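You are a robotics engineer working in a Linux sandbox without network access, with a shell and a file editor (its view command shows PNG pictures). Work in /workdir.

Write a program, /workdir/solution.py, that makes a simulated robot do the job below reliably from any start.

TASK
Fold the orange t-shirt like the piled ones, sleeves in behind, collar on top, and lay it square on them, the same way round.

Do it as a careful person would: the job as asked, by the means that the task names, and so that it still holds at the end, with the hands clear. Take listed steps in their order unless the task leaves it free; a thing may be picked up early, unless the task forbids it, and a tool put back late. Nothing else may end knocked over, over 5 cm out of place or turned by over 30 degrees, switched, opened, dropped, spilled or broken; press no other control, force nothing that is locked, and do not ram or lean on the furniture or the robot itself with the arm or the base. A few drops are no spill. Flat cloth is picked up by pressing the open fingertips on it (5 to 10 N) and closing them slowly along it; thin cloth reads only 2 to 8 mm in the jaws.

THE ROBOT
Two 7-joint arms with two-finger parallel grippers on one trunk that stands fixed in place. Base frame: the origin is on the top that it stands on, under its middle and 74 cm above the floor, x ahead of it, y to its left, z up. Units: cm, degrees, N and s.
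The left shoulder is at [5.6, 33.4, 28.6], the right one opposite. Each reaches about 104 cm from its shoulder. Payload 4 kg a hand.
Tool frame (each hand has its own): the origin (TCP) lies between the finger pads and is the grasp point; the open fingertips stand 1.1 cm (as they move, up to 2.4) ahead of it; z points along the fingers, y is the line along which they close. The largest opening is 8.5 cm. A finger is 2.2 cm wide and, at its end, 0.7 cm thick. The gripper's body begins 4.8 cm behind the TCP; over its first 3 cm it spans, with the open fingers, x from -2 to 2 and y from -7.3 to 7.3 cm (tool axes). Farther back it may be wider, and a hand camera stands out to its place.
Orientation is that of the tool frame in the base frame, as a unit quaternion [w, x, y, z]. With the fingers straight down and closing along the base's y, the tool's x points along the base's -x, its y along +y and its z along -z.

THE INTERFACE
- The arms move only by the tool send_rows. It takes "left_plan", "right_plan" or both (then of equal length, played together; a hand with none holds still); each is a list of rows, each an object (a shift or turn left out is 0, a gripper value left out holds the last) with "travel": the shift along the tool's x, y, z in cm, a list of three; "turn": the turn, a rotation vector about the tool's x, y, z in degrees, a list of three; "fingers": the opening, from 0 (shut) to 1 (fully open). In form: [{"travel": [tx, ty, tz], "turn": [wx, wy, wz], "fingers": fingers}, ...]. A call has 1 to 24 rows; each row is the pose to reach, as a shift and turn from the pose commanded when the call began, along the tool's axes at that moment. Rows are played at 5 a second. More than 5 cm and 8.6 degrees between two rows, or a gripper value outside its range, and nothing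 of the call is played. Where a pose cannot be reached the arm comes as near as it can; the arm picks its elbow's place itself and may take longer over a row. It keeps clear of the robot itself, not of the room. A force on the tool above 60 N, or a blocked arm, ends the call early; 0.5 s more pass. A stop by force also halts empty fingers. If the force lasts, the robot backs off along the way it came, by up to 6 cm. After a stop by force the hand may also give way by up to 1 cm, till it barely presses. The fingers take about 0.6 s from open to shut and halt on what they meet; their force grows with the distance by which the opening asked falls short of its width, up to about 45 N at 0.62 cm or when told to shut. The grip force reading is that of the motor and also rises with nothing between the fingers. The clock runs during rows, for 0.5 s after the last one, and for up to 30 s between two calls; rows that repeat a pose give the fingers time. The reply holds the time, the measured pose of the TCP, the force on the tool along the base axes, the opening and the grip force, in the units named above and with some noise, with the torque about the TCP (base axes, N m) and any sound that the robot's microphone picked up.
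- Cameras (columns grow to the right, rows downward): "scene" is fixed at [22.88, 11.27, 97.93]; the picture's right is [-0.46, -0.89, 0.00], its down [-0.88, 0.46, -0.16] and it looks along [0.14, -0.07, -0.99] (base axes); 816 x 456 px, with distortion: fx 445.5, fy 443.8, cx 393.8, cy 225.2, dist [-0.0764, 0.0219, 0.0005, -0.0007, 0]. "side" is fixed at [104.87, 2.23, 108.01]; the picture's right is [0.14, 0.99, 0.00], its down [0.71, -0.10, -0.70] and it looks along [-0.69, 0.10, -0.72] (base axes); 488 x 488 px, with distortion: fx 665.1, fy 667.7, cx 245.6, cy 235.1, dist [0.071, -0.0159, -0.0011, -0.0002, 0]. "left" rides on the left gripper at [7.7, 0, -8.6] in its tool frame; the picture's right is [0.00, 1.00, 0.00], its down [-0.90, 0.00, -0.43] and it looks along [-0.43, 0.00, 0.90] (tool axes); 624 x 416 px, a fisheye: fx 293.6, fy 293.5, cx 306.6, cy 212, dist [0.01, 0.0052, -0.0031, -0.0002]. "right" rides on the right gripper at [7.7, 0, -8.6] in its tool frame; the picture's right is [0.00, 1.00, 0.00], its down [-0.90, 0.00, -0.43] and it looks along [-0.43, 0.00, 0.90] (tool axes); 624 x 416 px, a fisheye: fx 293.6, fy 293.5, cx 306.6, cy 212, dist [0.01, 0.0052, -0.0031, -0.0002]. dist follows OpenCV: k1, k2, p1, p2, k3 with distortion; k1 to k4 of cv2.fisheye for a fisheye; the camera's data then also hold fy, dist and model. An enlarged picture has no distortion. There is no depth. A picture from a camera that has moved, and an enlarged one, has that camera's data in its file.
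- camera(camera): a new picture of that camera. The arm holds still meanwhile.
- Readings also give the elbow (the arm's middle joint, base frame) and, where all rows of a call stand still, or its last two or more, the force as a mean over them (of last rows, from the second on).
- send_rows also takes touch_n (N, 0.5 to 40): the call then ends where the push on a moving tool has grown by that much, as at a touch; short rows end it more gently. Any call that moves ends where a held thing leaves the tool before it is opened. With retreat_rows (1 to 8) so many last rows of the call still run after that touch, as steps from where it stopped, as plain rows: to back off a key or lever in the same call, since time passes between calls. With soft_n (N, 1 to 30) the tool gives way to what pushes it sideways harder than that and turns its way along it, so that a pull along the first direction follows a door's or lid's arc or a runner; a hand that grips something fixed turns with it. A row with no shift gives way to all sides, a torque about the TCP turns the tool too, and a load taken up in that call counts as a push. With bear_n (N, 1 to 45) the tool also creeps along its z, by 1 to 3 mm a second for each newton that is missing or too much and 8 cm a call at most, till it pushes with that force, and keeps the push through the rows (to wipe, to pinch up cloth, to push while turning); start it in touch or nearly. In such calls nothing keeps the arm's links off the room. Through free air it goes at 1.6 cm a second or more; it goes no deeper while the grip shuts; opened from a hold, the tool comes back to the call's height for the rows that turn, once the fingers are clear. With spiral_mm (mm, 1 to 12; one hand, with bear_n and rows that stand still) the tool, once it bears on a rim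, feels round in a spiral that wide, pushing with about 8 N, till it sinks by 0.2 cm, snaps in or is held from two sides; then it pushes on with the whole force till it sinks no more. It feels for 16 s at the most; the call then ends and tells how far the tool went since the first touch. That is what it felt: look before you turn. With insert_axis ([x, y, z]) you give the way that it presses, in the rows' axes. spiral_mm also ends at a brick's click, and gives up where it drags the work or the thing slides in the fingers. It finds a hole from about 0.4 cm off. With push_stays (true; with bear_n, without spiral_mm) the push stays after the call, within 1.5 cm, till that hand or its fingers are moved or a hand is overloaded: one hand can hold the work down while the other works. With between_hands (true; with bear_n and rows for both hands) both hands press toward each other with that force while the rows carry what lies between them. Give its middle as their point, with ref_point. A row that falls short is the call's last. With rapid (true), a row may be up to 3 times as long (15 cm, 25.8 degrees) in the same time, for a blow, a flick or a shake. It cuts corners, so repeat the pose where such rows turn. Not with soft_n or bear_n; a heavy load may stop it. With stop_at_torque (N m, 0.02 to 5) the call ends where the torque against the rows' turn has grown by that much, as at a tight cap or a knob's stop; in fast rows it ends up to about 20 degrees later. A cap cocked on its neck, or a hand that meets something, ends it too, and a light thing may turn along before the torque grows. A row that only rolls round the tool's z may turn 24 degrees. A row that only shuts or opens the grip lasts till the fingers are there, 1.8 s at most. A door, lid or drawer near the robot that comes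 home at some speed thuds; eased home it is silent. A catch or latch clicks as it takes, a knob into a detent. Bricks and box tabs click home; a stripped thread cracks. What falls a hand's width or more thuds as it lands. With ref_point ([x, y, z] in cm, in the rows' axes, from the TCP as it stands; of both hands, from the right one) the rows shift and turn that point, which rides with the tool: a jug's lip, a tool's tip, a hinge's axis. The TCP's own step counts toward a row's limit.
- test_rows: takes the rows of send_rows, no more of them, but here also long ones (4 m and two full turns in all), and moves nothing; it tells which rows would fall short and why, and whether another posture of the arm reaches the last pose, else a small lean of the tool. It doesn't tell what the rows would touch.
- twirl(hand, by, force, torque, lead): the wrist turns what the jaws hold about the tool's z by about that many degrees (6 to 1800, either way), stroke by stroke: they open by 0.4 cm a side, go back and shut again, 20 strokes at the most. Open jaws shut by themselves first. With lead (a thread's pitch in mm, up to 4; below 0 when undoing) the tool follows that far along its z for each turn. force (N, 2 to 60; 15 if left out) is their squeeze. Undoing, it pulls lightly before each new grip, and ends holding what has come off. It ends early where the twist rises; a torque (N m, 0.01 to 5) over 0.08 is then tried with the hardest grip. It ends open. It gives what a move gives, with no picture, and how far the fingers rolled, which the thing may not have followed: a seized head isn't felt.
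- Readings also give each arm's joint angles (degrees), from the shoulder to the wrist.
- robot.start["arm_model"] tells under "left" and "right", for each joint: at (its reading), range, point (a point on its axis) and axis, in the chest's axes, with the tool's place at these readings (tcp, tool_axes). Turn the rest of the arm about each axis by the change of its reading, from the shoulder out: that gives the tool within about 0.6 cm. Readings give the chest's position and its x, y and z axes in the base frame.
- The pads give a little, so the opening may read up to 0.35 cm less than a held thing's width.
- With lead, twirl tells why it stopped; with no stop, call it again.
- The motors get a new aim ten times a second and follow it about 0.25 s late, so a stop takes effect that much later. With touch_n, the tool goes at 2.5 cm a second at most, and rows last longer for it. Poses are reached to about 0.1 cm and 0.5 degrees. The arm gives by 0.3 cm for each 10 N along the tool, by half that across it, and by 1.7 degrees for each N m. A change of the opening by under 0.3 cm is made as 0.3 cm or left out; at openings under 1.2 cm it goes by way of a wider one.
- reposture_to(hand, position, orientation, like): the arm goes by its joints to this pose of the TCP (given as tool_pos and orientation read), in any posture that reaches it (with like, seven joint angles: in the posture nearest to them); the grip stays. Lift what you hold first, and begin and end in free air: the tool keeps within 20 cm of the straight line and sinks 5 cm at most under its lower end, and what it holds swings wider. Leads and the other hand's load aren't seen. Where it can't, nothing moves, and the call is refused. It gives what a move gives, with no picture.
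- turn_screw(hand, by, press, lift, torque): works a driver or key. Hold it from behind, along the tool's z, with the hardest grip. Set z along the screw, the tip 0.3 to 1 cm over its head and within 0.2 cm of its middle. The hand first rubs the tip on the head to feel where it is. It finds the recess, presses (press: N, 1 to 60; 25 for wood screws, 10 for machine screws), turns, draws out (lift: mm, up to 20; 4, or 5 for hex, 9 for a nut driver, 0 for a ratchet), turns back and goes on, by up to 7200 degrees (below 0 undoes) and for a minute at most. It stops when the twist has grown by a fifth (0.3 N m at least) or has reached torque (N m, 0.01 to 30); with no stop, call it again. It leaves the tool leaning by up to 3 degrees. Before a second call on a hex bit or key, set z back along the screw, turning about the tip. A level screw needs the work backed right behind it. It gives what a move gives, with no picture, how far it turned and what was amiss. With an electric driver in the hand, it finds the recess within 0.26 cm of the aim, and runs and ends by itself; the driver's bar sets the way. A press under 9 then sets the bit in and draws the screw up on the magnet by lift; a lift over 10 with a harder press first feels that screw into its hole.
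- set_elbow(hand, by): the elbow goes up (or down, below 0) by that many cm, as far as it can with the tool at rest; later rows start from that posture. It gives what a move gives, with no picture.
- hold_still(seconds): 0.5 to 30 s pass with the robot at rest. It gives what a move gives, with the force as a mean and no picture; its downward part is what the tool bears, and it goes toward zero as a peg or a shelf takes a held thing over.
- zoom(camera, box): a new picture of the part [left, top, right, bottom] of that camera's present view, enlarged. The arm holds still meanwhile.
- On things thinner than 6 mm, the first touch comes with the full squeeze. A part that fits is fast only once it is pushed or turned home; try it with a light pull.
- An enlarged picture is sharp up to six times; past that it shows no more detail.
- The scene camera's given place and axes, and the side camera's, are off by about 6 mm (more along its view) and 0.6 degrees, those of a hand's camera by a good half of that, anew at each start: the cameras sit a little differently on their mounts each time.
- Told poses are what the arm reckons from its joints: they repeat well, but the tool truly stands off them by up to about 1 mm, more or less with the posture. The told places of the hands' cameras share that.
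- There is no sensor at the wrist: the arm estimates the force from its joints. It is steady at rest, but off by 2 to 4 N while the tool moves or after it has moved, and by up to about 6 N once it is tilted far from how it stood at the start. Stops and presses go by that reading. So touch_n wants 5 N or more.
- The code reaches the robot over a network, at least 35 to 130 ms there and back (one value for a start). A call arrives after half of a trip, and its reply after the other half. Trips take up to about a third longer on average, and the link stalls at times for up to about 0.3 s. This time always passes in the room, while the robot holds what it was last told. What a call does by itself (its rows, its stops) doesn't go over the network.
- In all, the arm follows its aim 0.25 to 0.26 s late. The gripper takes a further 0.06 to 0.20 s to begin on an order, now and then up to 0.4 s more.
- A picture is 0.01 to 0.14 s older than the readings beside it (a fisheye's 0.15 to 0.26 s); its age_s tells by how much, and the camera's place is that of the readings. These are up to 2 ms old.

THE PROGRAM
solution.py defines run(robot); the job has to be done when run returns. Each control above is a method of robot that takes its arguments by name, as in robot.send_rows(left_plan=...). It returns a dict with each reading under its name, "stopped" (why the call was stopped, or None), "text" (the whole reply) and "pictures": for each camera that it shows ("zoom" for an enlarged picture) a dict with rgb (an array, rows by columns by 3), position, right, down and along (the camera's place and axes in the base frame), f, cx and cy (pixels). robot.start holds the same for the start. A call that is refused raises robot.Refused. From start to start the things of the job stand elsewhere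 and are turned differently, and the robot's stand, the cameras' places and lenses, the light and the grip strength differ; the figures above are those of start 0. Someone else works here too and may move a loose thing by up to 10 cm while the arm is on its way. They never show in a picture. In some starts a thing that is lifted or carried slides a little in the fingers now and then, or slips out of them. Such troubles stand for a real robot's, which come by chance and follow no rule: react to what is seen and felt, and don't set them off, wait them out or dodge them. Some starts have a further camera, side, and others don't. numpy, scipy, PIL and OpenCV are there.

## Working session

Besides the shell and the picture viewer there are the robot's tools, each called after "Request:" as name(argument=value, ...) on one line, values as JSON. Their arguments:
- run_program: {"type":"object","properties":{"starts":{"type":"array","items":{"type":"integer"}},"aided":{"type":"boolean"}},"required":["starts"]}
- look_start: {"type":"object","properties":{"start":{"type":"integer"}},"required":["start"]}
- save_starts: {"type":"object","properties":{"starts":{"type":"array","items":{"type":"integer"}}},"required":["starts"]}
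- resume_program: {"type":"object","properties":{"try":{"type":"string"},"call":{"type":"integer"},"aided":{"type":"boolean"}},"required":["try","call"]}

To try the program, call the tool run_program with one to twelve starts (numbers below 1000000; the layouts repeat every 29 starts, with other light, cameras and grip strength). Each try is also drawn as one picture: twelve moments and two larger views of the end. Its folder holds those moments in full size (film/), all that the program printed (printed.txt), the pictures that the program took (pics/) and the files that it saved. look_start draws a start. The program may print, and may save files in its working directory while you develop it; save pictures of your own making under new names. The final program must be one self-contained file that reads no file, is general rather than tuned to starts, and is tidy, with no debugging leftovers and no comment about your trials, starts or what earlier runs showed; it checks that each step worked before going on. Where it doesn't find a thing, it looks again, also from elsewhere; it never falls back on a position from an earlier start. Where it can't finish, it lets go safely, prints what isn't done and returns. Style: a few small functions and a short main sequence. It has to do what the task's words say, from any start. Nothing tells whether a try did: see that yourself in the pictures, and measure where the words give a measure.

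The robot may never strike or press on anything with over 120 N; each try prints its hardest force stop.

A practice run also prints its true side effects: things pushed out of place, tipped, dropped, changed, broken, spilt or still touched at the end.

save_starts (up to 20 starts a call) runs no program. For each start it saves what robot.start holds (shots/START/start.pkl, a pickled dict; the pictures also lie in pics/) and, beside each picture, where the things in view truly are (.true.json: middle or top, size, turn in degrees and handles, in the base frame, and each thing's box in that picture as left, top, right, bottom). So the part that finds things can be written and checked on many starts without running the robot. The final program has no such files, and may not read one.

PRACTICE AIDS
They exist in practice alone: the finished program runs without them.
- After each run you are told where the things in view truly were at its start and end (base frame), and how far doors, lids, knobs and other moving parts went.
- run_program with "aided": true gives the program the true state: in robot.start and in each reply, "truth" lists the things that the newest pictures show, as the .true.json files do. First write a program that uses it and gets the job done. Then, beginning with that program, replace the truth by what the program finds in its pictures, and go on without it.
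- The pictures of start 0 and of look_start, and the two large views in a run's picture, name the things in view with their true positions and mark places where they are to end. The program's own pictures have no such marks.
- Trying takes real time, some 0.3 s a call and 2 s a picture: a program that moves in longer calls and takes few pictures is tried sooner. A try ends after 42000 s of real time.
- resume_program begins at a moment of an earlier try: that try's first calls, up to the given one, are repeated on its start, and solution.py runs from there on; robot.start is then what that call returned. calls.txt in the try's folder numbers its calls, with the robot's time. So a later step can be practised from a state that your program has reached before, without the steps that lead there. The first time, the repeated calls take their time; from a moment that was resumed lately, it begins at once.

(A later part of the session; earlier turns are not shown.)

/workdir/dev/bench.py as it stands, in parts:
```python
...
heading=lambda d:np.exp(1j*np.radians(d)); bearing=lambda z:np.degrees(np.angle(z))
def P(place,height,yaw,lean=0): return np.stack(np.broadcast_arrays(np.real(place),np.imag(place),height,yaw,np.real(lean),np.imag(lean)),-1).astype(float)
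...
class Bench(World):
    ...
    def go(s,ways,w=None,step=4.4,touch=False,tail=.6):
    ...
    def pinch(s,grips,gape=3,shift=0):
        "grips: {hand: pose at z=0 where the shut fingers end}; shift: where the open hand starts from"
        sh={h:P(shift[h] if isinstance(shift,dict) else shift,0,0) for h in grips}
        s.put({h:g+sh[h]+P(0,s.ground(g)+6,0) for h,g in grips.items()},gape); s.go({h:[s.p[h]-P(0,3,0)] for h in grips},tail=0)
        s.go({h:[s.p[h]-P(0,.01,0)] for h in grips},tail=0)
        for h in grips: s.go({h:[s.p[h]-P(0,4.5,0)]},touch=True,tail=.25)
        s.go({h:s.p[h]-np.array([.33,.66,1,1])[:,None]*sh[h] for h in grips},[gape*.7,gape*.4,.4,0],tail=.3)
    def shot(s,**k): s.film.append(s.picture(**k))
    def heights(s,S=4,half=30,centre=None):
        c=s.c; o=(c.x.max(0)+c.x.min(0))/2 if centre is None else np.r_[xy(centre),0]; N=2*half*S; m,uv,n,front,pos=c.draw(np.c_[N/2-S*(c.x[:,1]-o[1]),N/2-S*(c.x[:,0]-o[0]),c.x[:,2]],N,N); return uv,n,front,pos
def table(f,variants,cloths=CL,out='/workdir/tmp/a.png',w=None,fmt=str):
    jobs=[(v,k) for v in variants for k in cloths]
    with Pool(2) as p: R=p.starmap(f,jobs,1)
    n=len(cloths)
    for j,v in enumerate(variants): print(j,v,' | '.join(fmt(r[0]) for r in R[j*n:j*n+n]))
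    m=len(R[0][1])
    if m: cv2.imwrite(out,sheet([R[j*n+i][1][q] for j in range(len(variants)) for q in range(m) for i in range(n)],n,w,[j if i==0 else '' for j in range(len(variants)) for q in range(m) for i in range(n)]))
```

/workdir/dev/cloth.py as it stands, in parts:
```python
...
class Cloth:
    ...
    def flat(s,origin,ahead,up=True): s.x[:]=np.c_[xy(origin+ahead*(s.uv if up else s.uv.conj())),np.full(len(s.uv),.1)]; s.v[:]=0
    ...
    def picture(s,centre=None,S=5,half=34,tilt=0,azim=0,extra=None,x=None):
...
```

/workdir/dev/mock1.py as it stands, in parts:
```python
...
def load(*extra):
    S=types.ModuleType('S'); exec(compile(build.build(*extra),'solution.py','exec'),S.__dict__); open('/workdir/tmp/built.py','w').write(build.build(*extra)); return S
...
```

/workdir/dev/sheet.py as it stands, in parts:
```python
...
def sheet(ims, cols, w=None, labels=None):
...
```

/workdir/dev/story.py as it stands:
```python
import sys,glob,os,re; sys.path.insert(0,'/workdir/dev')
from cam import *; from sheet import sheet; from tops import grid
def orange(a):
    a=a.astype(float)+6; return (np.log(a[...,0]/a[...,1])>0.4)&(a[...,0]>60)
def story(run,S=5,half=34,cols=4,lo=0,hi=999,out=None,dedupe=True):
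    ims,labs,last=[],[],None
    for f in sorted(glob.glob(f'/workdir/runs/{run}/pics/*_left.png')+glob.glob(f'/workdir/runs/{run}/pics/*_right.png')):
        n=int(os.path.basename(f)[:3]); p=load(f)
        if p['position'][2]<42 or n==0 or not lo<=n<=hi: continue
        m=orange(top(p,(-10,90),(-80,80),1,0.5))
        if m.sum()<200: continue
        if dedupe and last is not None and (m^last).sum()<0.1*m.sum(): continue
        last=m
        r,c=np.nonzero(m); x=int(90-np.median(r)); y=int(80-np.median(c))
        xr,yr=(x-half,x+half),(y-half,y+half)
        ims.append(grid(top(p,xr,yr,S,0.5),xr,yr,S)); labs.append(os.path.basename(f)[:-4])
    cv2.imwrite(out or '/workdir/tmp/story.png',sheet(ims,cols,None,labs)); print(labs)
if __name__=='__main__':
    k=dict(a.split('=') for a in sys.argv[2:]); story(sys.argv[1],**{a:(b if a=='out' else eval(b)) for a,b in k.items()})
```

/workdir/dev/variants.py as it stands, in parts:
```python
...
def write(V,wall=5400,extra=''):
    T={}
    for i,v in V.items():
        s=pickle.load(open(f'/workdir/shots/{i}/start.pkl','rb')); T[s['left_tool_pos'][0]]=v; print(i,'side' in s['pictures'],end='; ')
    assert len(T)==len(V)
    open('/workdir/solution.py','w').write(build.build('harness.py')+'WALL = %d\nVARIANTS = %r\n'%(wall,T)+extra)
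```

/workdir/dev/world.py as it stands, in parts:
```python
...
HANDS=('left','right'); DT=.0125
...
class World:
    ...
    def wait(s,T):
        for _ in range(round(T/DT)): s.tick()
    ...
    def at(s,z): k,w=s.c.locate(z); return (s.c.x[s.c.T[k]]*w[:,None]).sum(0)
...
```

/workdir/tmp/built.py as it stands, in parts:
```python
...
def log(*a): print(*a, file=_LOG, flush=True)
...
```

View /workdir/tmp/a.png

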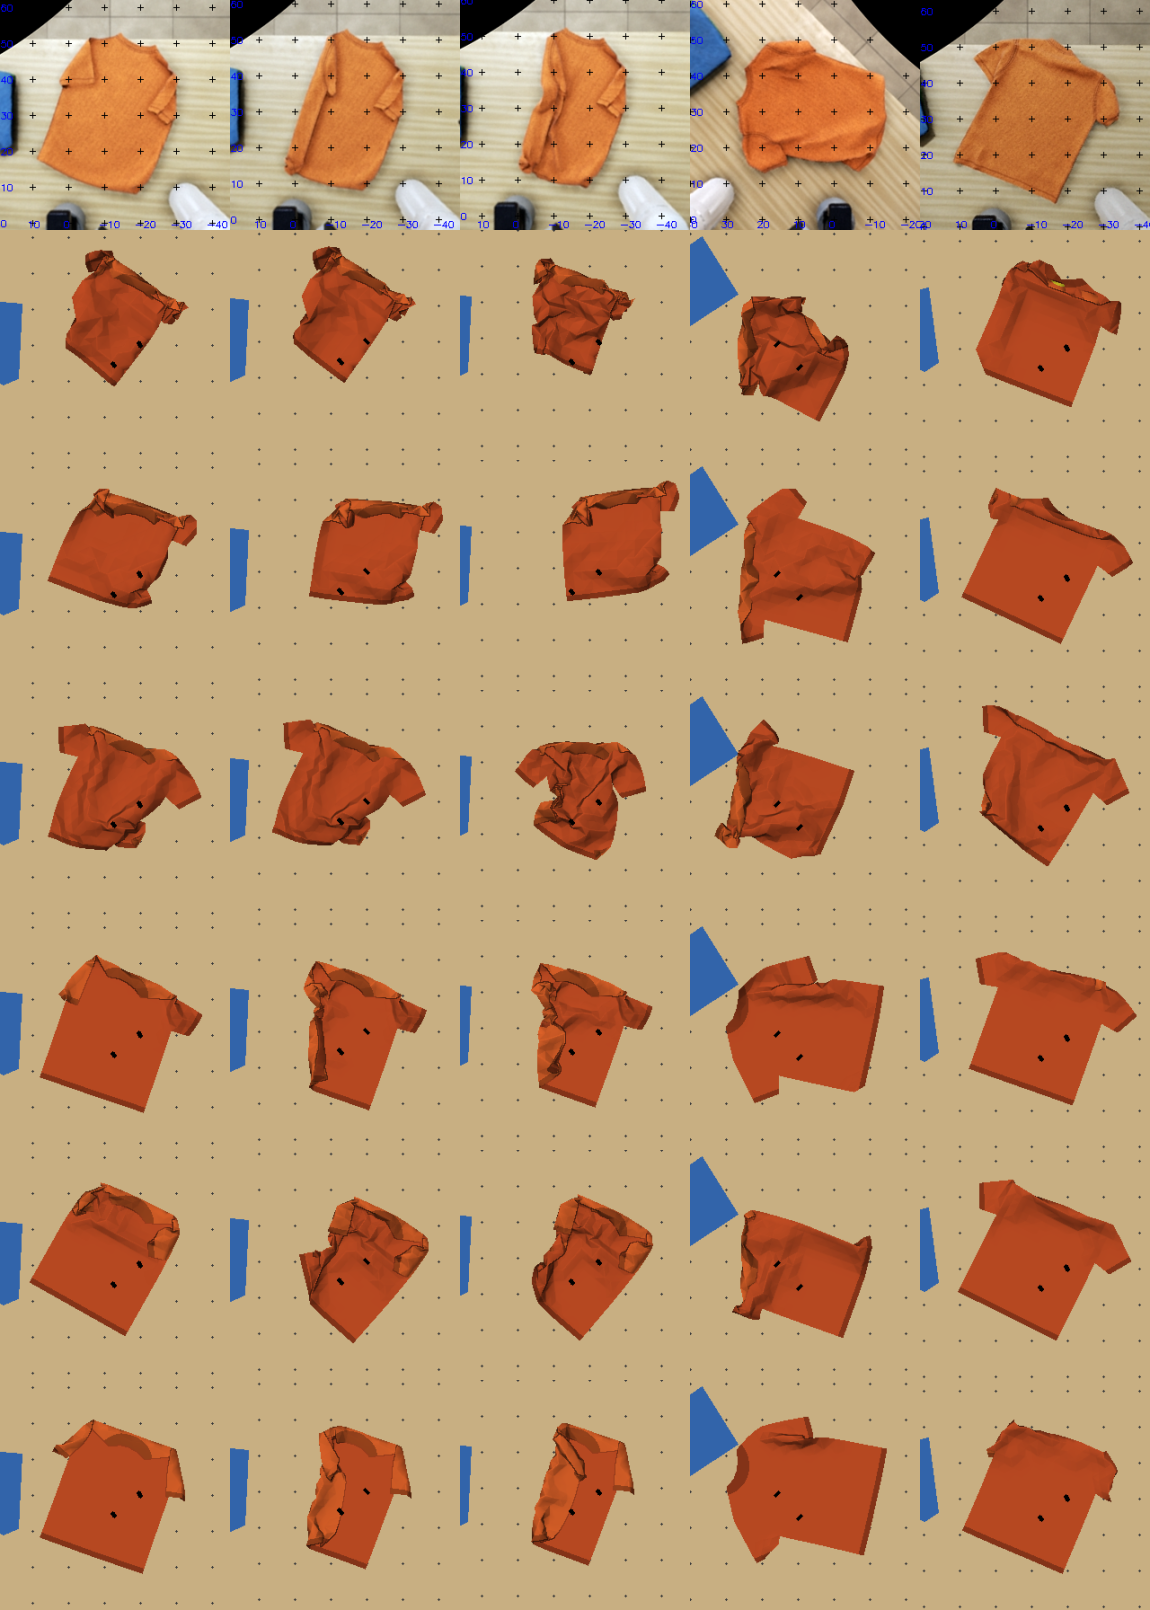

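```bash
cd /workdir; cat > tmp/b2.py <<'E'
import sys; sys.path.insert(0,'/workdir/dev')
from bench import *
def tuck(b,sg,v,second):
    y0=v.get('y0',9.3); gape=v.get('gape',3); out=1j*sg; ins=v.get('ins',2)
    pts=[b.at(-1.9-ins+1j*sg*y0),b.at(-41.5+ins+1j*sg*y0)]; g=[complex(*p[:2]) for p in pts]
    U,H=v.get('U',14),v.get('H',16); drag=v.get('drag2',0) if second else v.get('drag',1); end=v.get('end',1.2)
    u=np.array([0,.3*U,U,*v.get('mid',[.5*U]),-drag]); z=np.array([0,.65*H,H,*v.get('midz',[.5*H]),end])
    ways={h:P(p-out*u,z,0) for h,p in zip(HANDS,g)}
    b.pinch({h:w[0] for h,w in ways.items()},gape,0)
    b.go({h:w[1:3] for h,w in ways.items()},tail=v.get('tail',.6))
    if v.get('film'): b.shot(S=5,half=24,tilt=60,azim=150)
    b.go({h:w[3:] for h,w in ways.items()},step=v.get('step',3))
    sw=v.get('sweep',2.5); dz=v.get('dz',[0,.2,.8])
    b.go({h:b.p[h]+P(out*sw*np.array([0,.5,1,1]),[*dz,8],0) for h in HANDS},v.get('open',2.5)); b.wait(.5)
def under(b,**k):
    x=b.c.x.copy(); x[:,2]=x[:,2].max()-x[:,2]; x[:,1]*=-1; return b.c.picture(x=x,**k)
def f(v,k):
    b=Bench(**k); b.c.flat(0,1,True); b.posts=[]
    for sg in (1,-1): tuck(b,sg,v,sg<0)
    uv,n,front,pos=b.heights(); b.shot(S=5,half=24); b.film.append(under(b,S=5,half=24))
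    return '%.1f %.1f w%.0f'%(pos[:,2].max(),pos[:,2].mean(),np.ptp(pos[:,1])),[i[:,45:-45].transpose(1,0,2) for i in b.film]
if __name__=='__main__':
    table(f,eval(sys.argv[1]))
E
time python3 tmp/b2.py "[{},dict(U=11,H=14),dict(U=15,H=17,mid=[5],midz=[8]),dict(ins=4)]"
```

```text
0 {} 2.3 0.8 w19 | 2.5 0.9 w19 | 2.9 1.0 w20 | 2.3 0.7 w20 | 2.3 0.5 w20 | 2.4 0.6 w20
1 {'U': 11, 'H': 14} 2.6 0.8 w20 | 2.7 0.9 w20 | 2.8 0.9 w20 | 2.4 0.7 w20 | 2.6 0.6 w19 | 2.5 0.6 w20
2 {'U': 15, 'H': 17, 'mid': [5], 'midz': [8]} 2.6 0.8 w20 | 2.7 0.8 w20 | 2.7 0.5 w26 | 2.4 0.7 w21 | 3.7 0.6 w20 | 2.0 0.6 w20
3 {'ins': 4} 2.7 0.8 w20 | 2.8 0.8 w20 | 3.8 0.7 w25 | 2.8 0.9 w19 | 3.2 0.7 w20 | 2.3 0.6 w20
real	0m54.862s
user	1m47.031s
sys	0m0.107s
```

View /workdir/tmp/a.png

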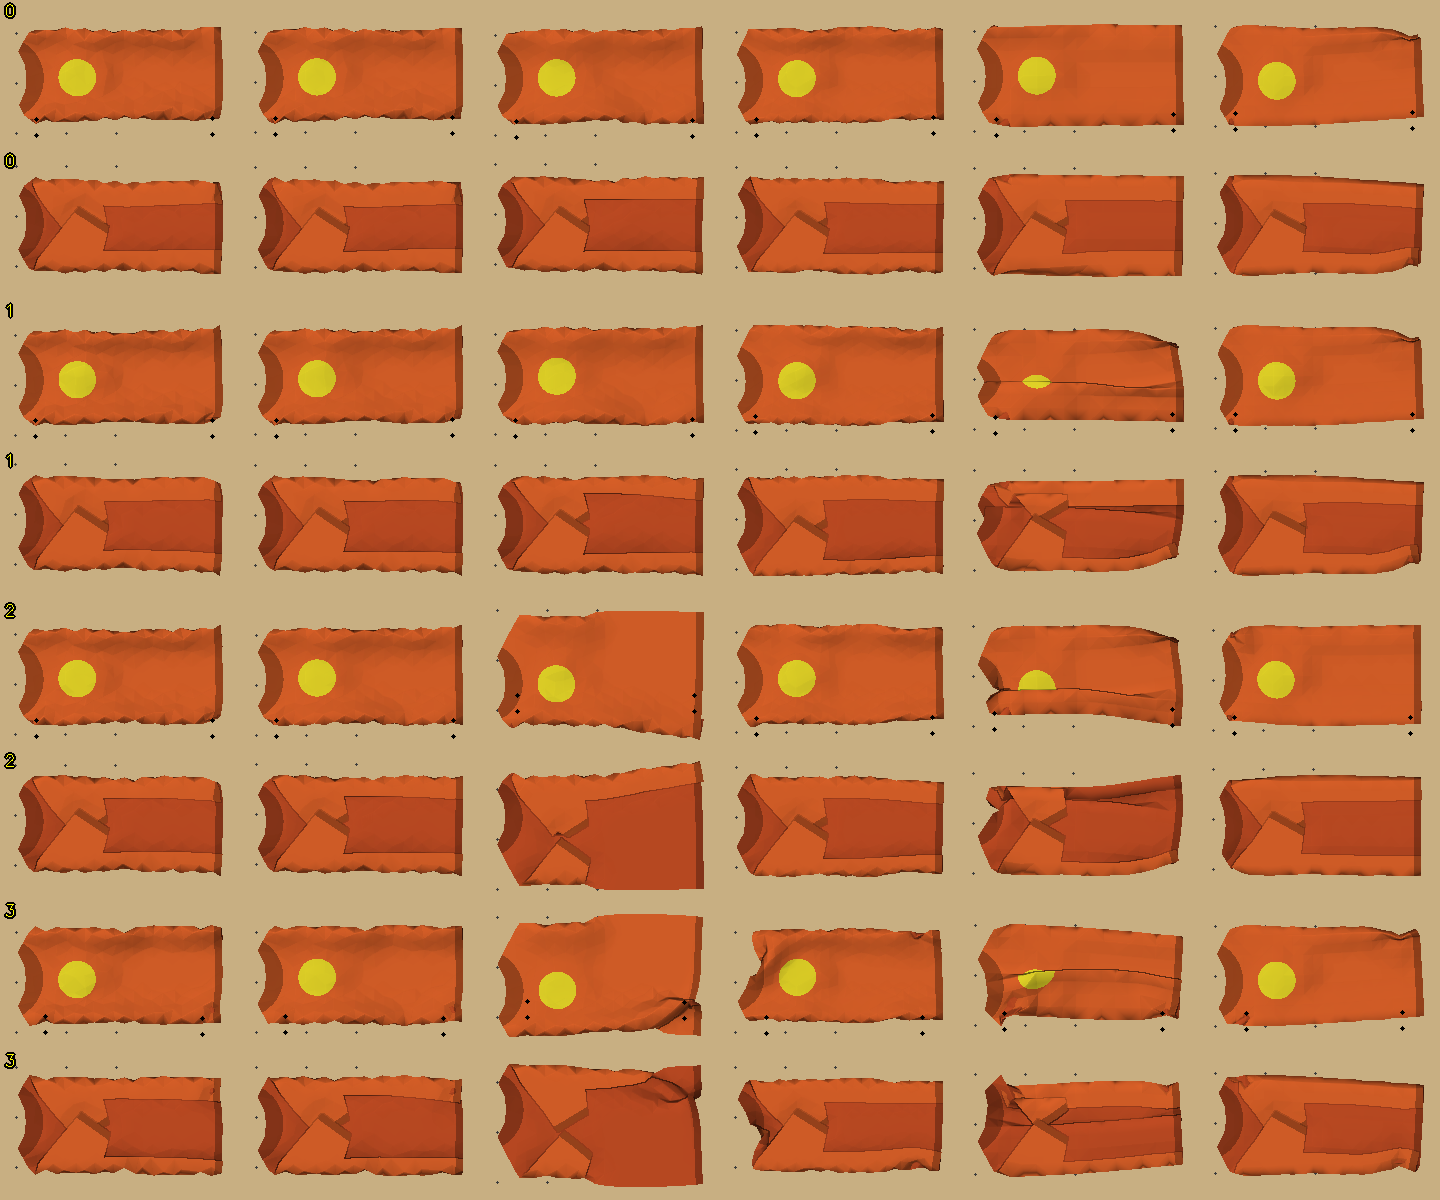

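```bash
cd /workdir; cat > tmp/b3.py <<'E'
import sys,pickle,os; sys.path.insert(0,'/workdir/dev'); sys.path.insert(0,'/workdir/tmp')
from bench import *
from b2 import tuck,under
def strip(k,v0={}):
    fn='/workdir/tmp/strip_%s.pkl'%''.join(c for c in str(k)+str(v0) if c.isalnum()); b=Bench(**k); b.posts=[]
    if os.path.exists(fn): b.c.x[:]=pickle.load(open(fn,'rb'))
    else:
        b.c.flat(0,1,True)
        for sg in (1,-1): tuck(b,sg,v0,sg<0)
        pickle.dump(b.c.x.copy(),open(fn,'wb'))
    return b
def score(b):
    uv,n,front,pos=b.heights(); q=(pos[:,0]+1j*pos[:,1]-b.pile[0])/b.pile[1]
    e=np.array([q.real.max()-11.45,-q.real.min()-11.45,q.imag.max()-9.45,-q.imag.min()-9.45])
    return 'z%.1f/%.1f e%s f%.2f'%(pos[:,2].max()-4.2,np.median(pos[:,2])-4.2,','.join('%.1f'%x for x in e),(front&(uv.real>-27)&(np.abs(uv.imag)<12)).mean())
def f(v,k):
    b=strip(k,v.get('v0',{})); b.layers=v.get('layers','top'); turn=v.get('turn',90); A=heading(turn); O=-20+45j; b.pile=(O,A)
    xm=v.get('xm',-23.3); w=v.get('w',6.8); gape=v.get('gape',3); top=b.c.x[:,0].max(); mid=(b.c.x[:,1].max()+b.c.x[:,1].min())/2
    g=top+xm+1j*mid; L=-xm; drag=v.get('drag',1); end=v.get('end',2.4); last=v.get('last',-10.6)
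    hang=L+v.get('clear',2)
    al=np.array([last+L+drag,last+L+drag,*[last+s*(L+drag) for s in v.get('ss',[.5])],last]); zs=4.2+np.array([hang,L-1,*[end+s*(L-1-end) for s in v.get('sz',[.5])],end])
    pl=np.r_[g,g+v.get('peel',0),O+A*al]; z=np.r_[0,hang+4.2,zs]; ang=np.r_[0,0,np.full(len(al),turn)]
    ways={h:P(pl+sg*1j*w*heading(ang)*np.r_[1,np.full(len(pl)-1,v.get('widen',1))],z,ang+90) for h,sg in zip(HANDS,(1,-1))}
    b.pinch({h:w_[0] for h,w_ in ways.items()},gape,0)
    b.go({h:w_[1:3] for h,w_ in ways.items()},tail=v.get('tail',1))
    if v.get('film'): b.shot(S=5,half=18,tilt=75,azim=turn+v['film'])
    b.go({h:w_[3:] for h,w_ in ways.items()},step=v.get('step',2.5))
    sw=v.get('sweep',2.5); dz=v.get('dz',[0,.2,.8])
    b.go({h:b.p[h]+P(-A*sw*np.array([0,.5,1,1]),[*dz,8],0) for h in HANDS},v.get('open',2.5)); b.wait(.5)
    b.shot(S=6,half=15,centre=O,azim=turn)
    if v.get('under'): b.film.append(under(b,S=6,half=15,azim=-turn))
    return score(b),b.film
if __name__=='__main__':
    table(f,eval(sys.argv[1]))
E
time python3 tmp/b3.py "[dict(film=60,under=1),dict(layers='all',film=60,under=1)]"
```

```text
0 {'film': 60, 'under': 1} z2.5/0.5 e-0.7,1.3,7.0,4.4 f0.84 | z2.4/0.5 e-0.8,1.9,8.2,7.4 f0.78 | z1.0/0.4 e-1.0,1.6,8.3,13.3 f0.73 | z1.8/0.5 e-1.1,0.7,7.0,7.6 f0.83 | z4.3/0.8 e-2.4,2.0,5.8,3.8 f0.89 | z2.1/0.3 e-0.7,2.8,6.5,7.6 f0.76
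1 {'layers': 'all', 'film': 60, 'under': 1} z3.8/1.1 e-1.2,1.8,2.0,1.6 f0.95 | z4.2/1.0 e-1.0,0.8,2.2,1.9 f0.94 | z4.1/1.3 e-0.7,1.8,1.6,1.0 f0.92 | z3.1/0.9 e-1.4,2.0,1.7,4.4 f0.93 | z4.9/1.3 e-2.2,1.8,3.9,1.7 f0.84 | z3.5/1.3 e-1.3,1.4,1.0,1.4 f0.95
real	0m48.341s
user	1m30.056s
sys	0m0.125s
```

View /workdir/tmp/a.png

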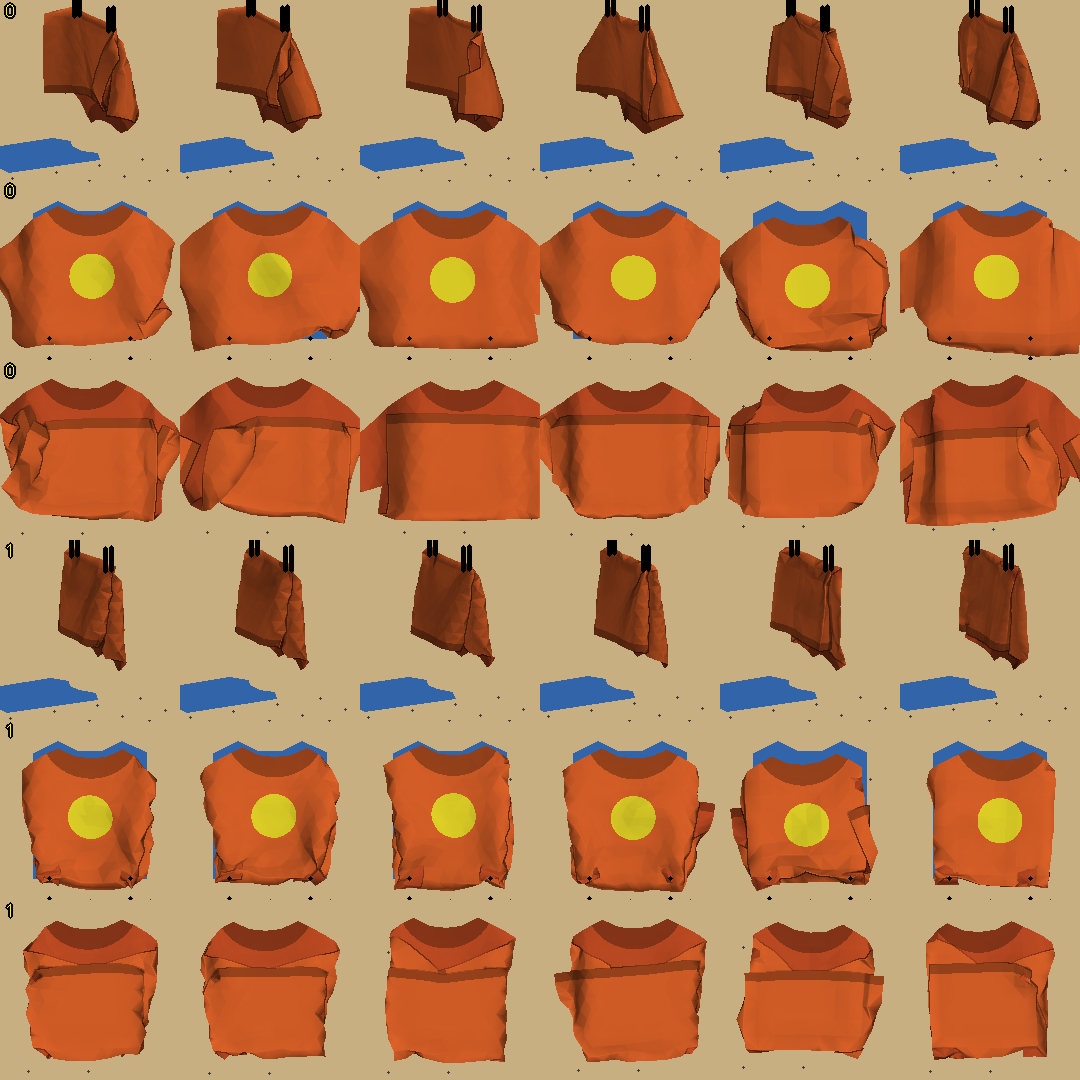

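```bash
cd /workdir; sed -i "s/v.get('layers','top')/v.get('layers','all')/" tmp/b3.py; time python3 tmp/b3.py "[dict(v0=dict(y0=8.4),w=6.3),dict(v0=dict(y0=8.4),w=5.0),dict(v0=dict(y0=8.4),w=7.3),dict(v0=dict(y0=8.4),w=6.3,gape=5),dict(v0=dict(y0=7.7),w=5.7,gape=4),dict(v0=dict(y0=7.7),w=4.5,gape=4),dict(w=6,gape=5)]"
```

```text
0 {'v0': {'y0': 8.4}, 'w': 6.3} z4.5/1.9 e-1.2,0.3,-1.2,2.3 f0.87 | z3.9/1.8 e-1.0,1.6,-0.3,0.9 f0.96 | z3.5/1.8 e-0.4,1.5,0.0,1.6 f0.87 | z3.4/1.3 e-0.8,0.9,1.5,1.6 f0.95 | z4.7/1.4 e-2.3,2.4,-0.4,1.5 f0.94 | z3.7/1.2 e-1.7,1.8,1.2,2.9 f0.93
1 {'v0': {'y0': 8.4}, 'w': 5.0} z4.9/2.1 e-1.8,0.9,0.7,0.4 f0.90 | z4.6/1.8 e-1.2,2.3,-0.8,0.9 f0.93 | z4.4/1.6 e-1.1,1.7,0.4,2.2 f0.87 | z3.7/1.5 e-1.1,1.2,1.0,-0.4 f0.98 | z4.4/1.5 e-2.1,2.7,1.3,3.8 f0.92 | z4.4/1.0 e-0.6,1.2,3.9,0.7 f0.90
2 {'v0': {'y0': 8.4}, 'w': 7.3} z4.8/1.7 e-1.6,1.2,-0.7,0.3 f0.94 | z4.2/1.5 e-1.1,1.7,1.0,0.6 f0.97 | z3.8/2.0 e-0.6,1.7,-0.9,1.5 f0.91 | z3.4/1.3 e-1.4,1.0,2.0,0.8 f0.97 | z4.3/1.2 e-2.4,2.5,4.0,0.6 f0.86 | z2.7/1.2 e-1.6,1.7,1.5,2.1 f0.96
3 {'v0': {'y0': 8.4}, 'w': 6.3, 'gape': 5} z5.4/2.3 e-2.9,2.0,-0.5,2.6 f0.85 | z5.0/1.5 e-3.4,3.0,-0.2,1.8 f0.90 | z3.7/1.7 e-4.3,3.9,-0.6,-0.3 f0.89 | z4.5/1.6 e-2.3,1.4,0.8,1.3 f0.92 | z4.8/1.7 e-3.1,2.2,-0.1,1.2 f0.93 | z2.2/1.1 e-5.9,4.0,1.0,0.1 f0.94
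4 {'v0': {'y0': 7.7}, 'w': 5.7, 'gape': 4} z4.7/1.3 e-2.4,1.0,1.2,3.4 f0.92 | z4.5/1.8 e-2.0,2.1,-1.4,2.0 f0.94 | z4.4/1.5 e-3.0,3.1,0.7,2.4 f0.90 | z3.7/1.9 e-1.9,2.0,1.2,-1.1 f0.98 | z4.2/1.9 e-2.5,2.1,0.8,-0.7 f0.90 | z2.6/1.6 e-3.2,2.8,-1.3,-0.1 f0.94
5 {'v0': {'y0': 7.7}, 'w': 4.5, 'gape': 4} z4.7/1.9 e-2.7,2.0,1.3,0.8 f0.95 | z4.3/1.8 e-2.9,2.5,0.9,-0.8 f0.95 | z4.1/1.9 e-1.9,2.0,-0.2,-1.2 f0.96 | z4.6/1.8 e-2.5,2.1,-0.6,-0.3 f0.93 | z4.3/2.1 e-2.7,2.8,0.9,-0.3 f0.90 | z3.7/1.6 e-2.1,2.2,0.7,-1.6 f0.97
6 {'w': 6, 'gape': 5} z5.1/1.3 e-2.9,2.0,2.7,0.4 f0.89 | z4.7/1.2 e-3.3,1.9,3.0,0.6 f0.90 | z5.1/1.2 e-3.7,2.3,3.4,0.7 f0.91 | z3.2/0.9 e-2.3,2.4,4.7,1.9 f0.90 | z4.9/1.1 e-3.6,2.7,3.8,0.3 f0.91 | z2.4/1.2 e-4.3,3.9,-0.5,3.1 f0.93
real	2m38.659s
user	5m13.099s
sys	0m0.157s
```

View /workdir/tmp/a.png

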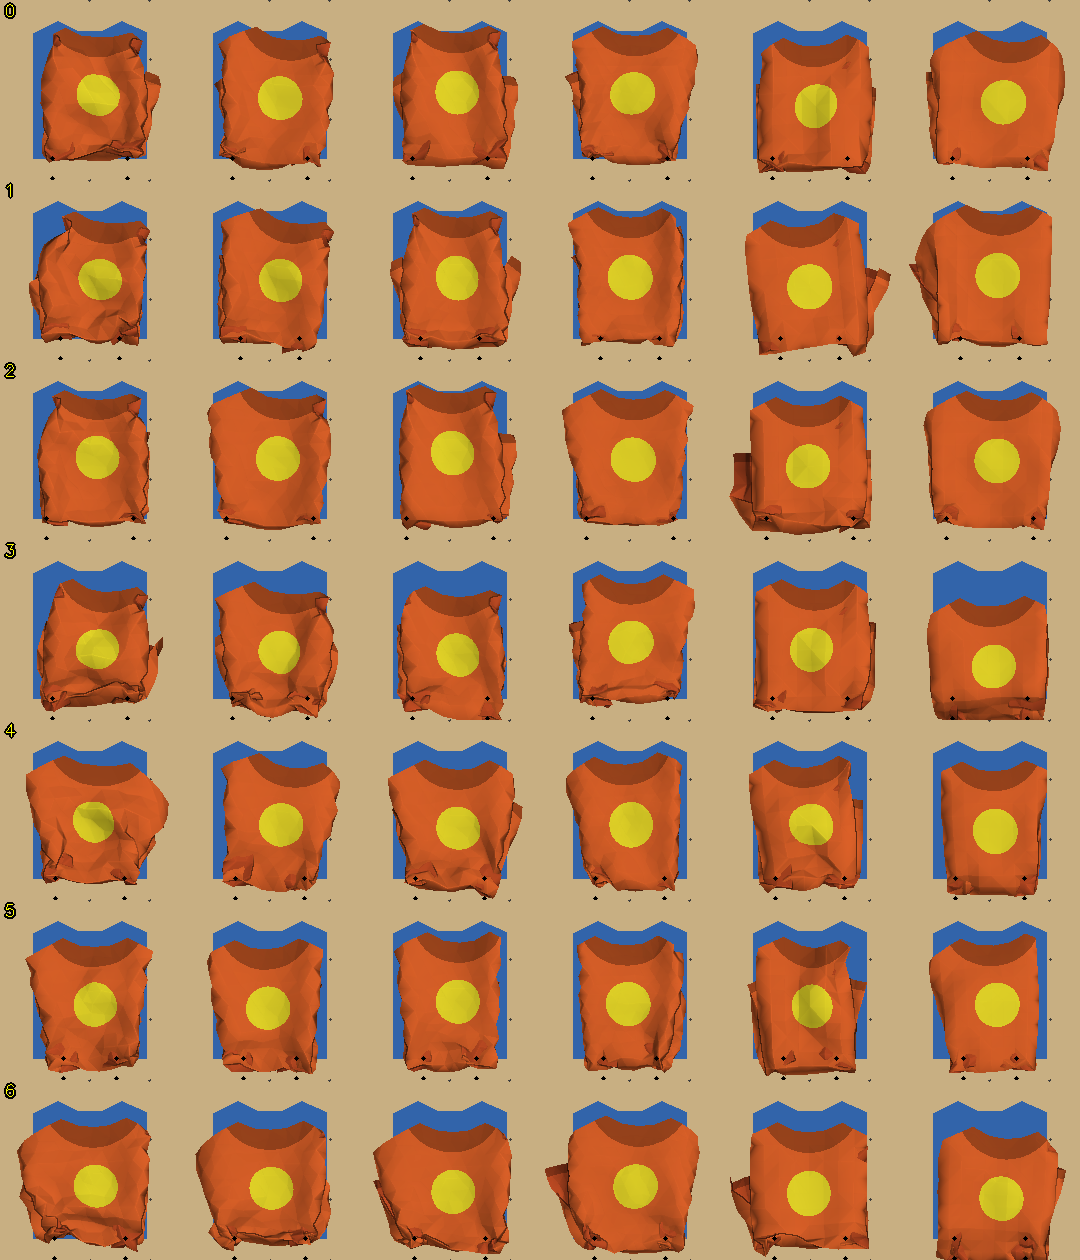

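```bash
cd /workdir; ls runs/013_start12/pics/*.png | tail -22 | tr '\n' ' '; python3 - <<'E'
import sys; sys.path.insert(0,'dev')
from cam import *; from sheet import sheet
import glob
ims=[];labs=[]
for f in sorted(glob.glob('runs/013_start12/pics/*.png')):
    n=int(f.split('/')[-1][:3])
    if n>=113 and ('scene' in f or 'side' in f):
        im=cv2.imread(f); a=im.astype(float)+6; m=(np.log(a[...,2]/a[...,1])>.55)&(a[...,2]>70); r,c=np.nonzero(m); r,c=int(np.median(r)),int(np.median(c)); h=100
        r=np.clip(r,h,im.shape[0]-h); c=np.clip(c,h,im.shape[1]-h); ims.append(cv2.resize(im[r-h:r+h,c-h:c+h],(360,360),interpolation=cv2.INTER_CUBIC)); labs.append(f.split('/')[-1])
cv2.imwrite('tmp/a.png',sheet(ims,4,None,labs))
E
```

```text
runs/013_start12/pics/100_scene.png runs/013_start12/pics/101_side.png runs/013_start12/pics/104_left.png runs/013_start12/pics/107_left.png runs/013_start12/pics/109_left.png runs/013_start12/pics/110_right.png runs/013_start12/pics/117_scene.png runs/013_start12/pics/118_side.png runs/013_start12/pics/121_left.png runs/013_start12/pics/123_left.png runs/013_start12/pics/126_left.png runs/013_start12/pics/127_right.png runs/013_start12/pics/134_scene.png runs/013_start12/pics/135_side.png runs/013_start12/pics/138_left.png runs/013_start12/pics/140_right.png runs/013_start12/pics/143_left.png runs/013_start12/pics/144_right.png runs/013_start12/pics/151_scene.png runs/013_start12/pics/152_side.png runs/013_start12/pics/154_scene.png runs/013_start12/pics/155_side.png 
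numpy/_core/fromnumeric.py:3860: RuntimeWarning: Mean of empty slice.
  return _methods._mean(a, axis=axis, dtype=dtype,
numpy/_core/_methods.py:144: RuntimeWarning: invalid value encountered in scalar divide
  ret = ret.dtype.type(ret / rcount)
Traceback (most recent call last):
  File "<stdin>", line 8, in <module>
ValueError: cannot convert float NaN to integer
```

View /workdir/tmp/a.png

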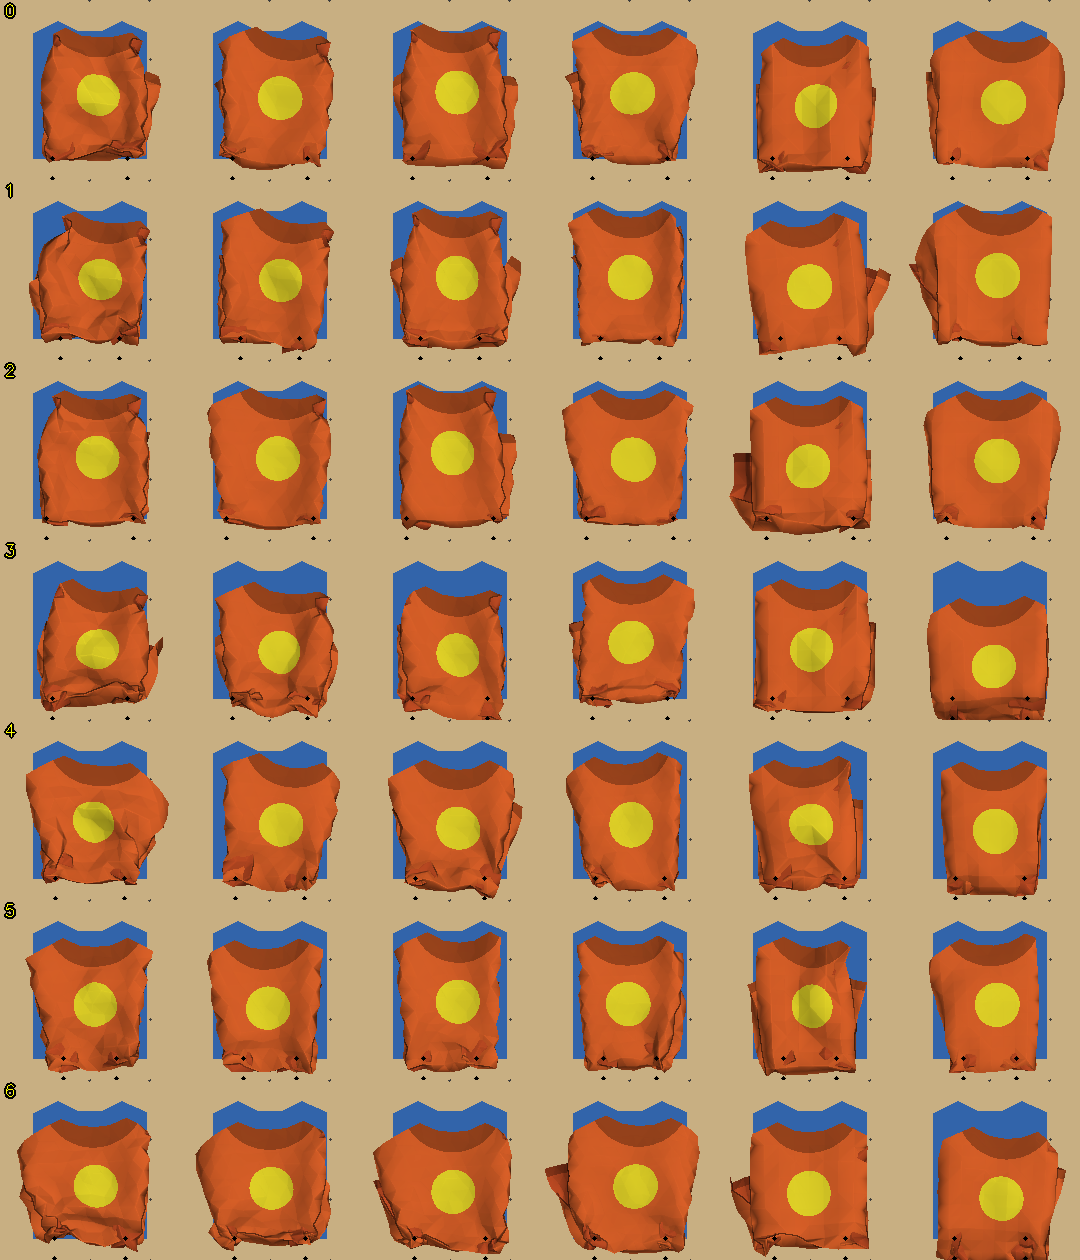

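View /workdir/runs/013_start12/film.png

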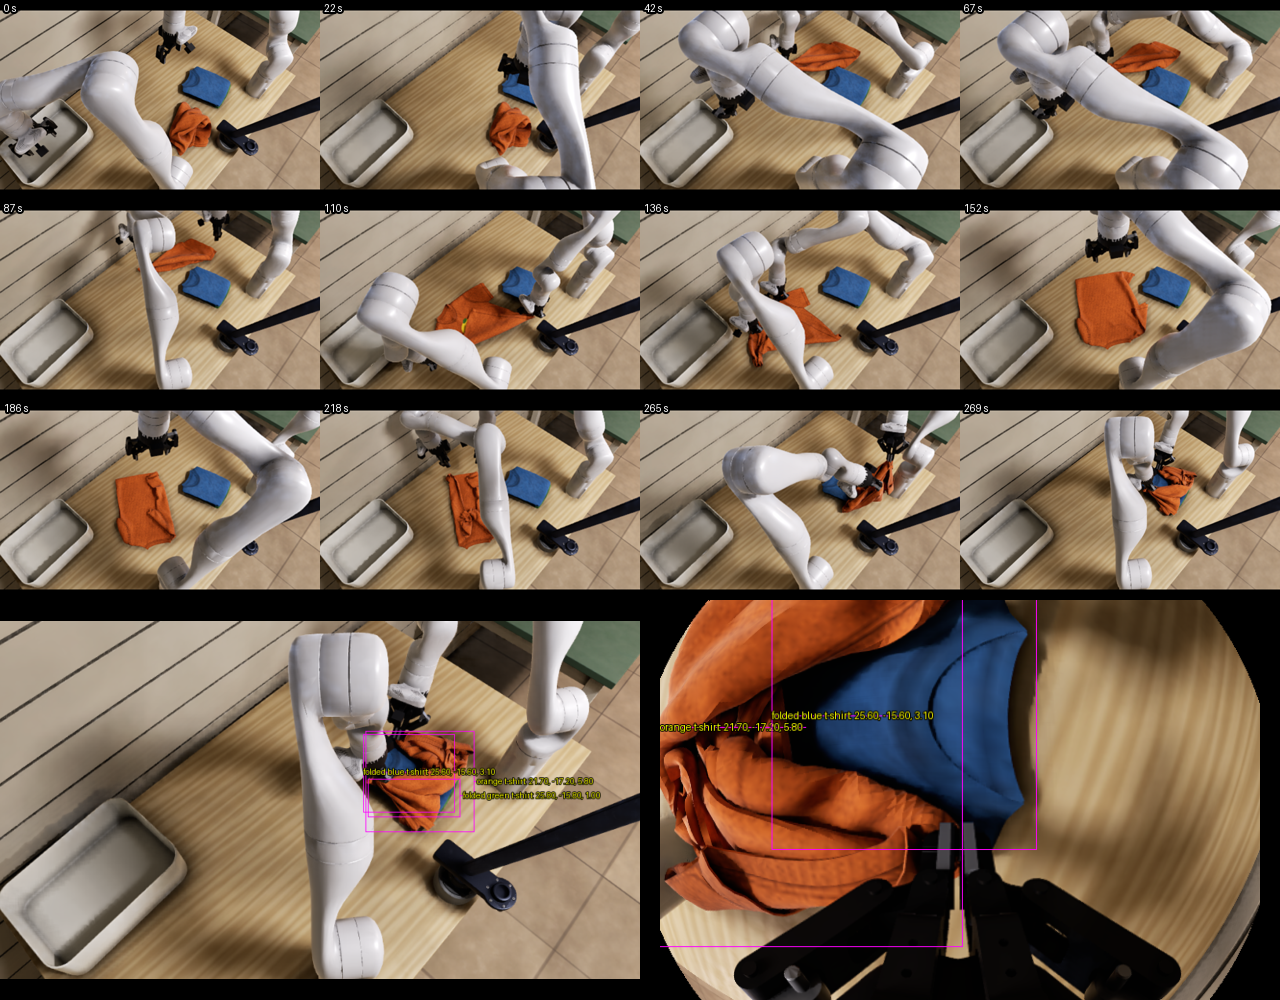

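```bash
cd /workdir; python3 - <<'E'
s=open('tmp/b3.py').read()
s=s.replace("""    return 'z%.1f/%.1f e%s f%.2f'%(pos[:,2].max()-4.2,np.median(pos[:,2])-4.2,','.join('%.1f'%x for x in e),(front&(uv.real>-27)&(np.abs(uv.imag)<12)).mean())""",
"""    top=front&(uv.real>-24)&(np.abs(uv.imag)<14); lo,hi=np.percentile(q.imag[top],[1,99]); st=max(lo-q.imag.min(),q.imag.max()-hi)
    return 'z%.1f L%.0f W%.0f s%.1f e%.1f'%(pos[:,2].max()-4.2,np.ptp(q.real),hi-lo,st,np.abs(e).max())""")
s=s.replace("""ways={h:P(pl+sg*1j*w*heading(ang)*np.r_[1,np.full(len(pl)-1,v.get('widen',1))],z,ang+90) for h,sg in zip(HANDS,(1,-1))}""",
"""air=np.r_[0,np.ones(len(pl)-2),v.get('keep',0)]
    ways={h:P(pl+sg*1j*heading(ang)*(w+air*v.get('widen',0)),z,ang+90+sg*air*v.get('twist',0),-sg*1j*heading(ang)*(air*v.get('roll',0)+v.get('roll0',0))-heading(ang)*v.get('pitch',0)*np.r_[0,0,np.linspace(0,1,len(al))]) for h,sg in zip(HANDS,(1,-1))}""")
s=s.replace("v.get('sweep',2.5)","v.get('sweep',0)").replace("v.get('v0',{})","v.get('v0',dict(y0=8.4))").replace("v.get('w',6.8)","v.get('w',6.3)").replace("v.get('open',2.5)","v.get('open',3.5)")
open('tmp/b3.py','w').write(s)
E
time python3 tmp/b3.py "[dict(),dict(roll=25),dict(roll=-20),dict(widen=-1.5),dict(twist=25),dict(twist=-25),dict(widen=1)]"
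```

```text
0 {} z4.7 L22 W16 s3.0 e2.3 | z4.3 L24 W18 s2.8 e1.1 | z4.3 L24 W17 s2.3 e1.9 | z3.2 L23 W19 s1.0 e1.8 | z5.1 L23 W18 s1.0 e2.3 | z3.7 L23 W21 s1.5 e2.9
1 {'roll': 25} z4.3 L23 W16 s5.3 e3.4 | z4.1 L22 W16 s1.0 e1.6 | z3.9 L26 W16 s5.2 e4.2 | z3.5 L23 W20 s0.8 e1.7 | z4.6 L23 W19 s0.5 e1.8 | z3.2 L23 W19 s1.0 e1.6
2 {'roll': -20} z4.2 L22 W16 s4.8 e3.3 | z4.1 L22 W19 s3.0 e3.6 | z4.2 L23 W17 s3.7 e2.6 | z4.5 L22 W21 s1.0 e2.1 | z4.5 L22 W18 s3.5 e3.7 | z4.0 L23 W21 s0.8 e2.5
3 {'widen': -1.5} z4.6 L23 W16 s3.5 e2.4 | z4.0 L23 W16 s1.3 e0.7 | z3.7 L24 W16 s0.8 e1.6 | z3.4 L23 W17 s1.0 e0.9 | z4.4 L23 W18 s0.8 e2.5 | z3.0 L23 W19 s0.5 e1.5
4 {'twist': 25} z3.9 L24 W17 s4.8 e3.3 | z4.2 L23 W17 s1.0 e0.7 | z4.3 L24 W16 s5.3 e4.1 | z3.1 L22 W19 s3.0 e1.8 | z4.8 L23 W19 s2.2 e2.4 | z2.9 L23 W19 s2.2 e2.9
5 {'twist': -25} z4.3 L22 W17 s0.6 e1.4 | z4.4 L23 W17 s1.8 e0.8 | z4.0 L24 W16 s3.3 e2.4 | z3.6 L22 W20 s1.0 e1.7 | z5.0 L22 W18 s1.0 e1.9 | z3.1 L23 W21 s1.0 e2.7
6 {'widen': 1} z4.1 L21 W18 s3.2 e3.2 | z4.1 L24 W18 s2.8 e1.9 | z4.0 L23 W17 s4.5 e3.0 | z3.4 L23 W21 s0.8 e2.4 | z4.9 L23 W18 s3.0 e3.4 | z4.3 L23 W21 s0.8 e1.6
real	1m58.971s
user	3m52.971s
sys	0m0.119s
```

View /workdir/tmp/a.png

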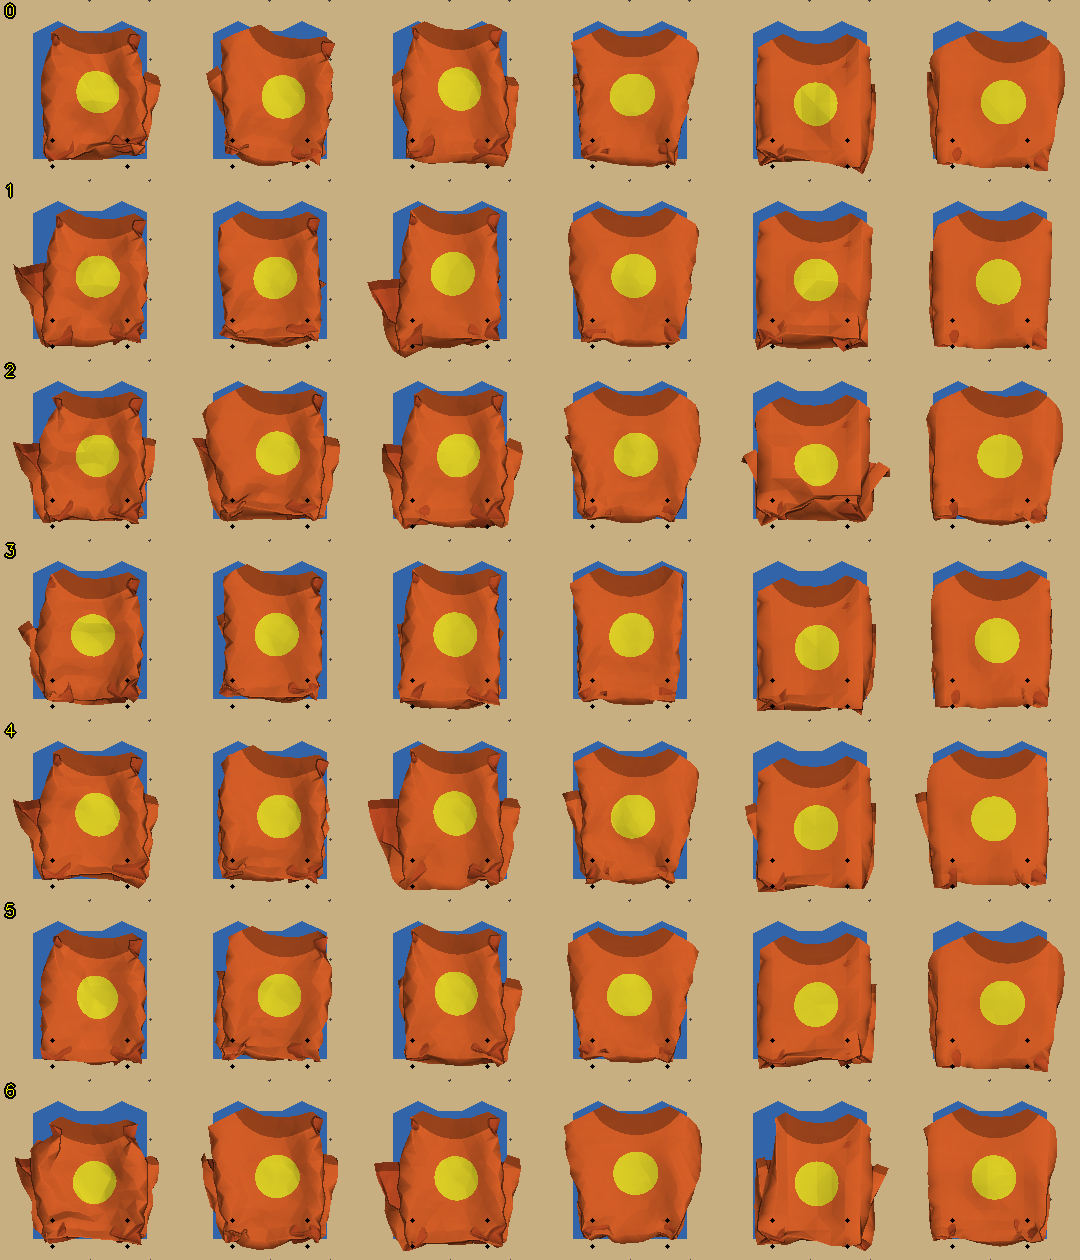

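```bash
cd /workdir; for s in 5 24 10 9; do python3 dev/story.py 013_start$s S=3.6 half=34 lo=10 cols=8 out=tmp/st$s.png; done; python3 - <<'E'
import cv2,numpy as np
I=[cv2.imread(f'/workdir/tmp/st{s}.png') for s in (5,24,10,9)]
cv2.imwrite('/workdir/tmp/a.png',np.vstack([i[:244] for i in I]))
E
```

```text
['011_right', '029_right', '050_right', '069_right', '088_right', '107_right', '125_right']
['011_left', '030_left', '051_left', '070_left', '089_left', '105_left', '124_left']
['011_left', '030_left', '051_left', '074_left', '093_left', '111_left', '129_left']
['011_left', '030_left', '051_left', '069_left', '072_right', '089_right', '108_left', '122_left', '125_left']
```

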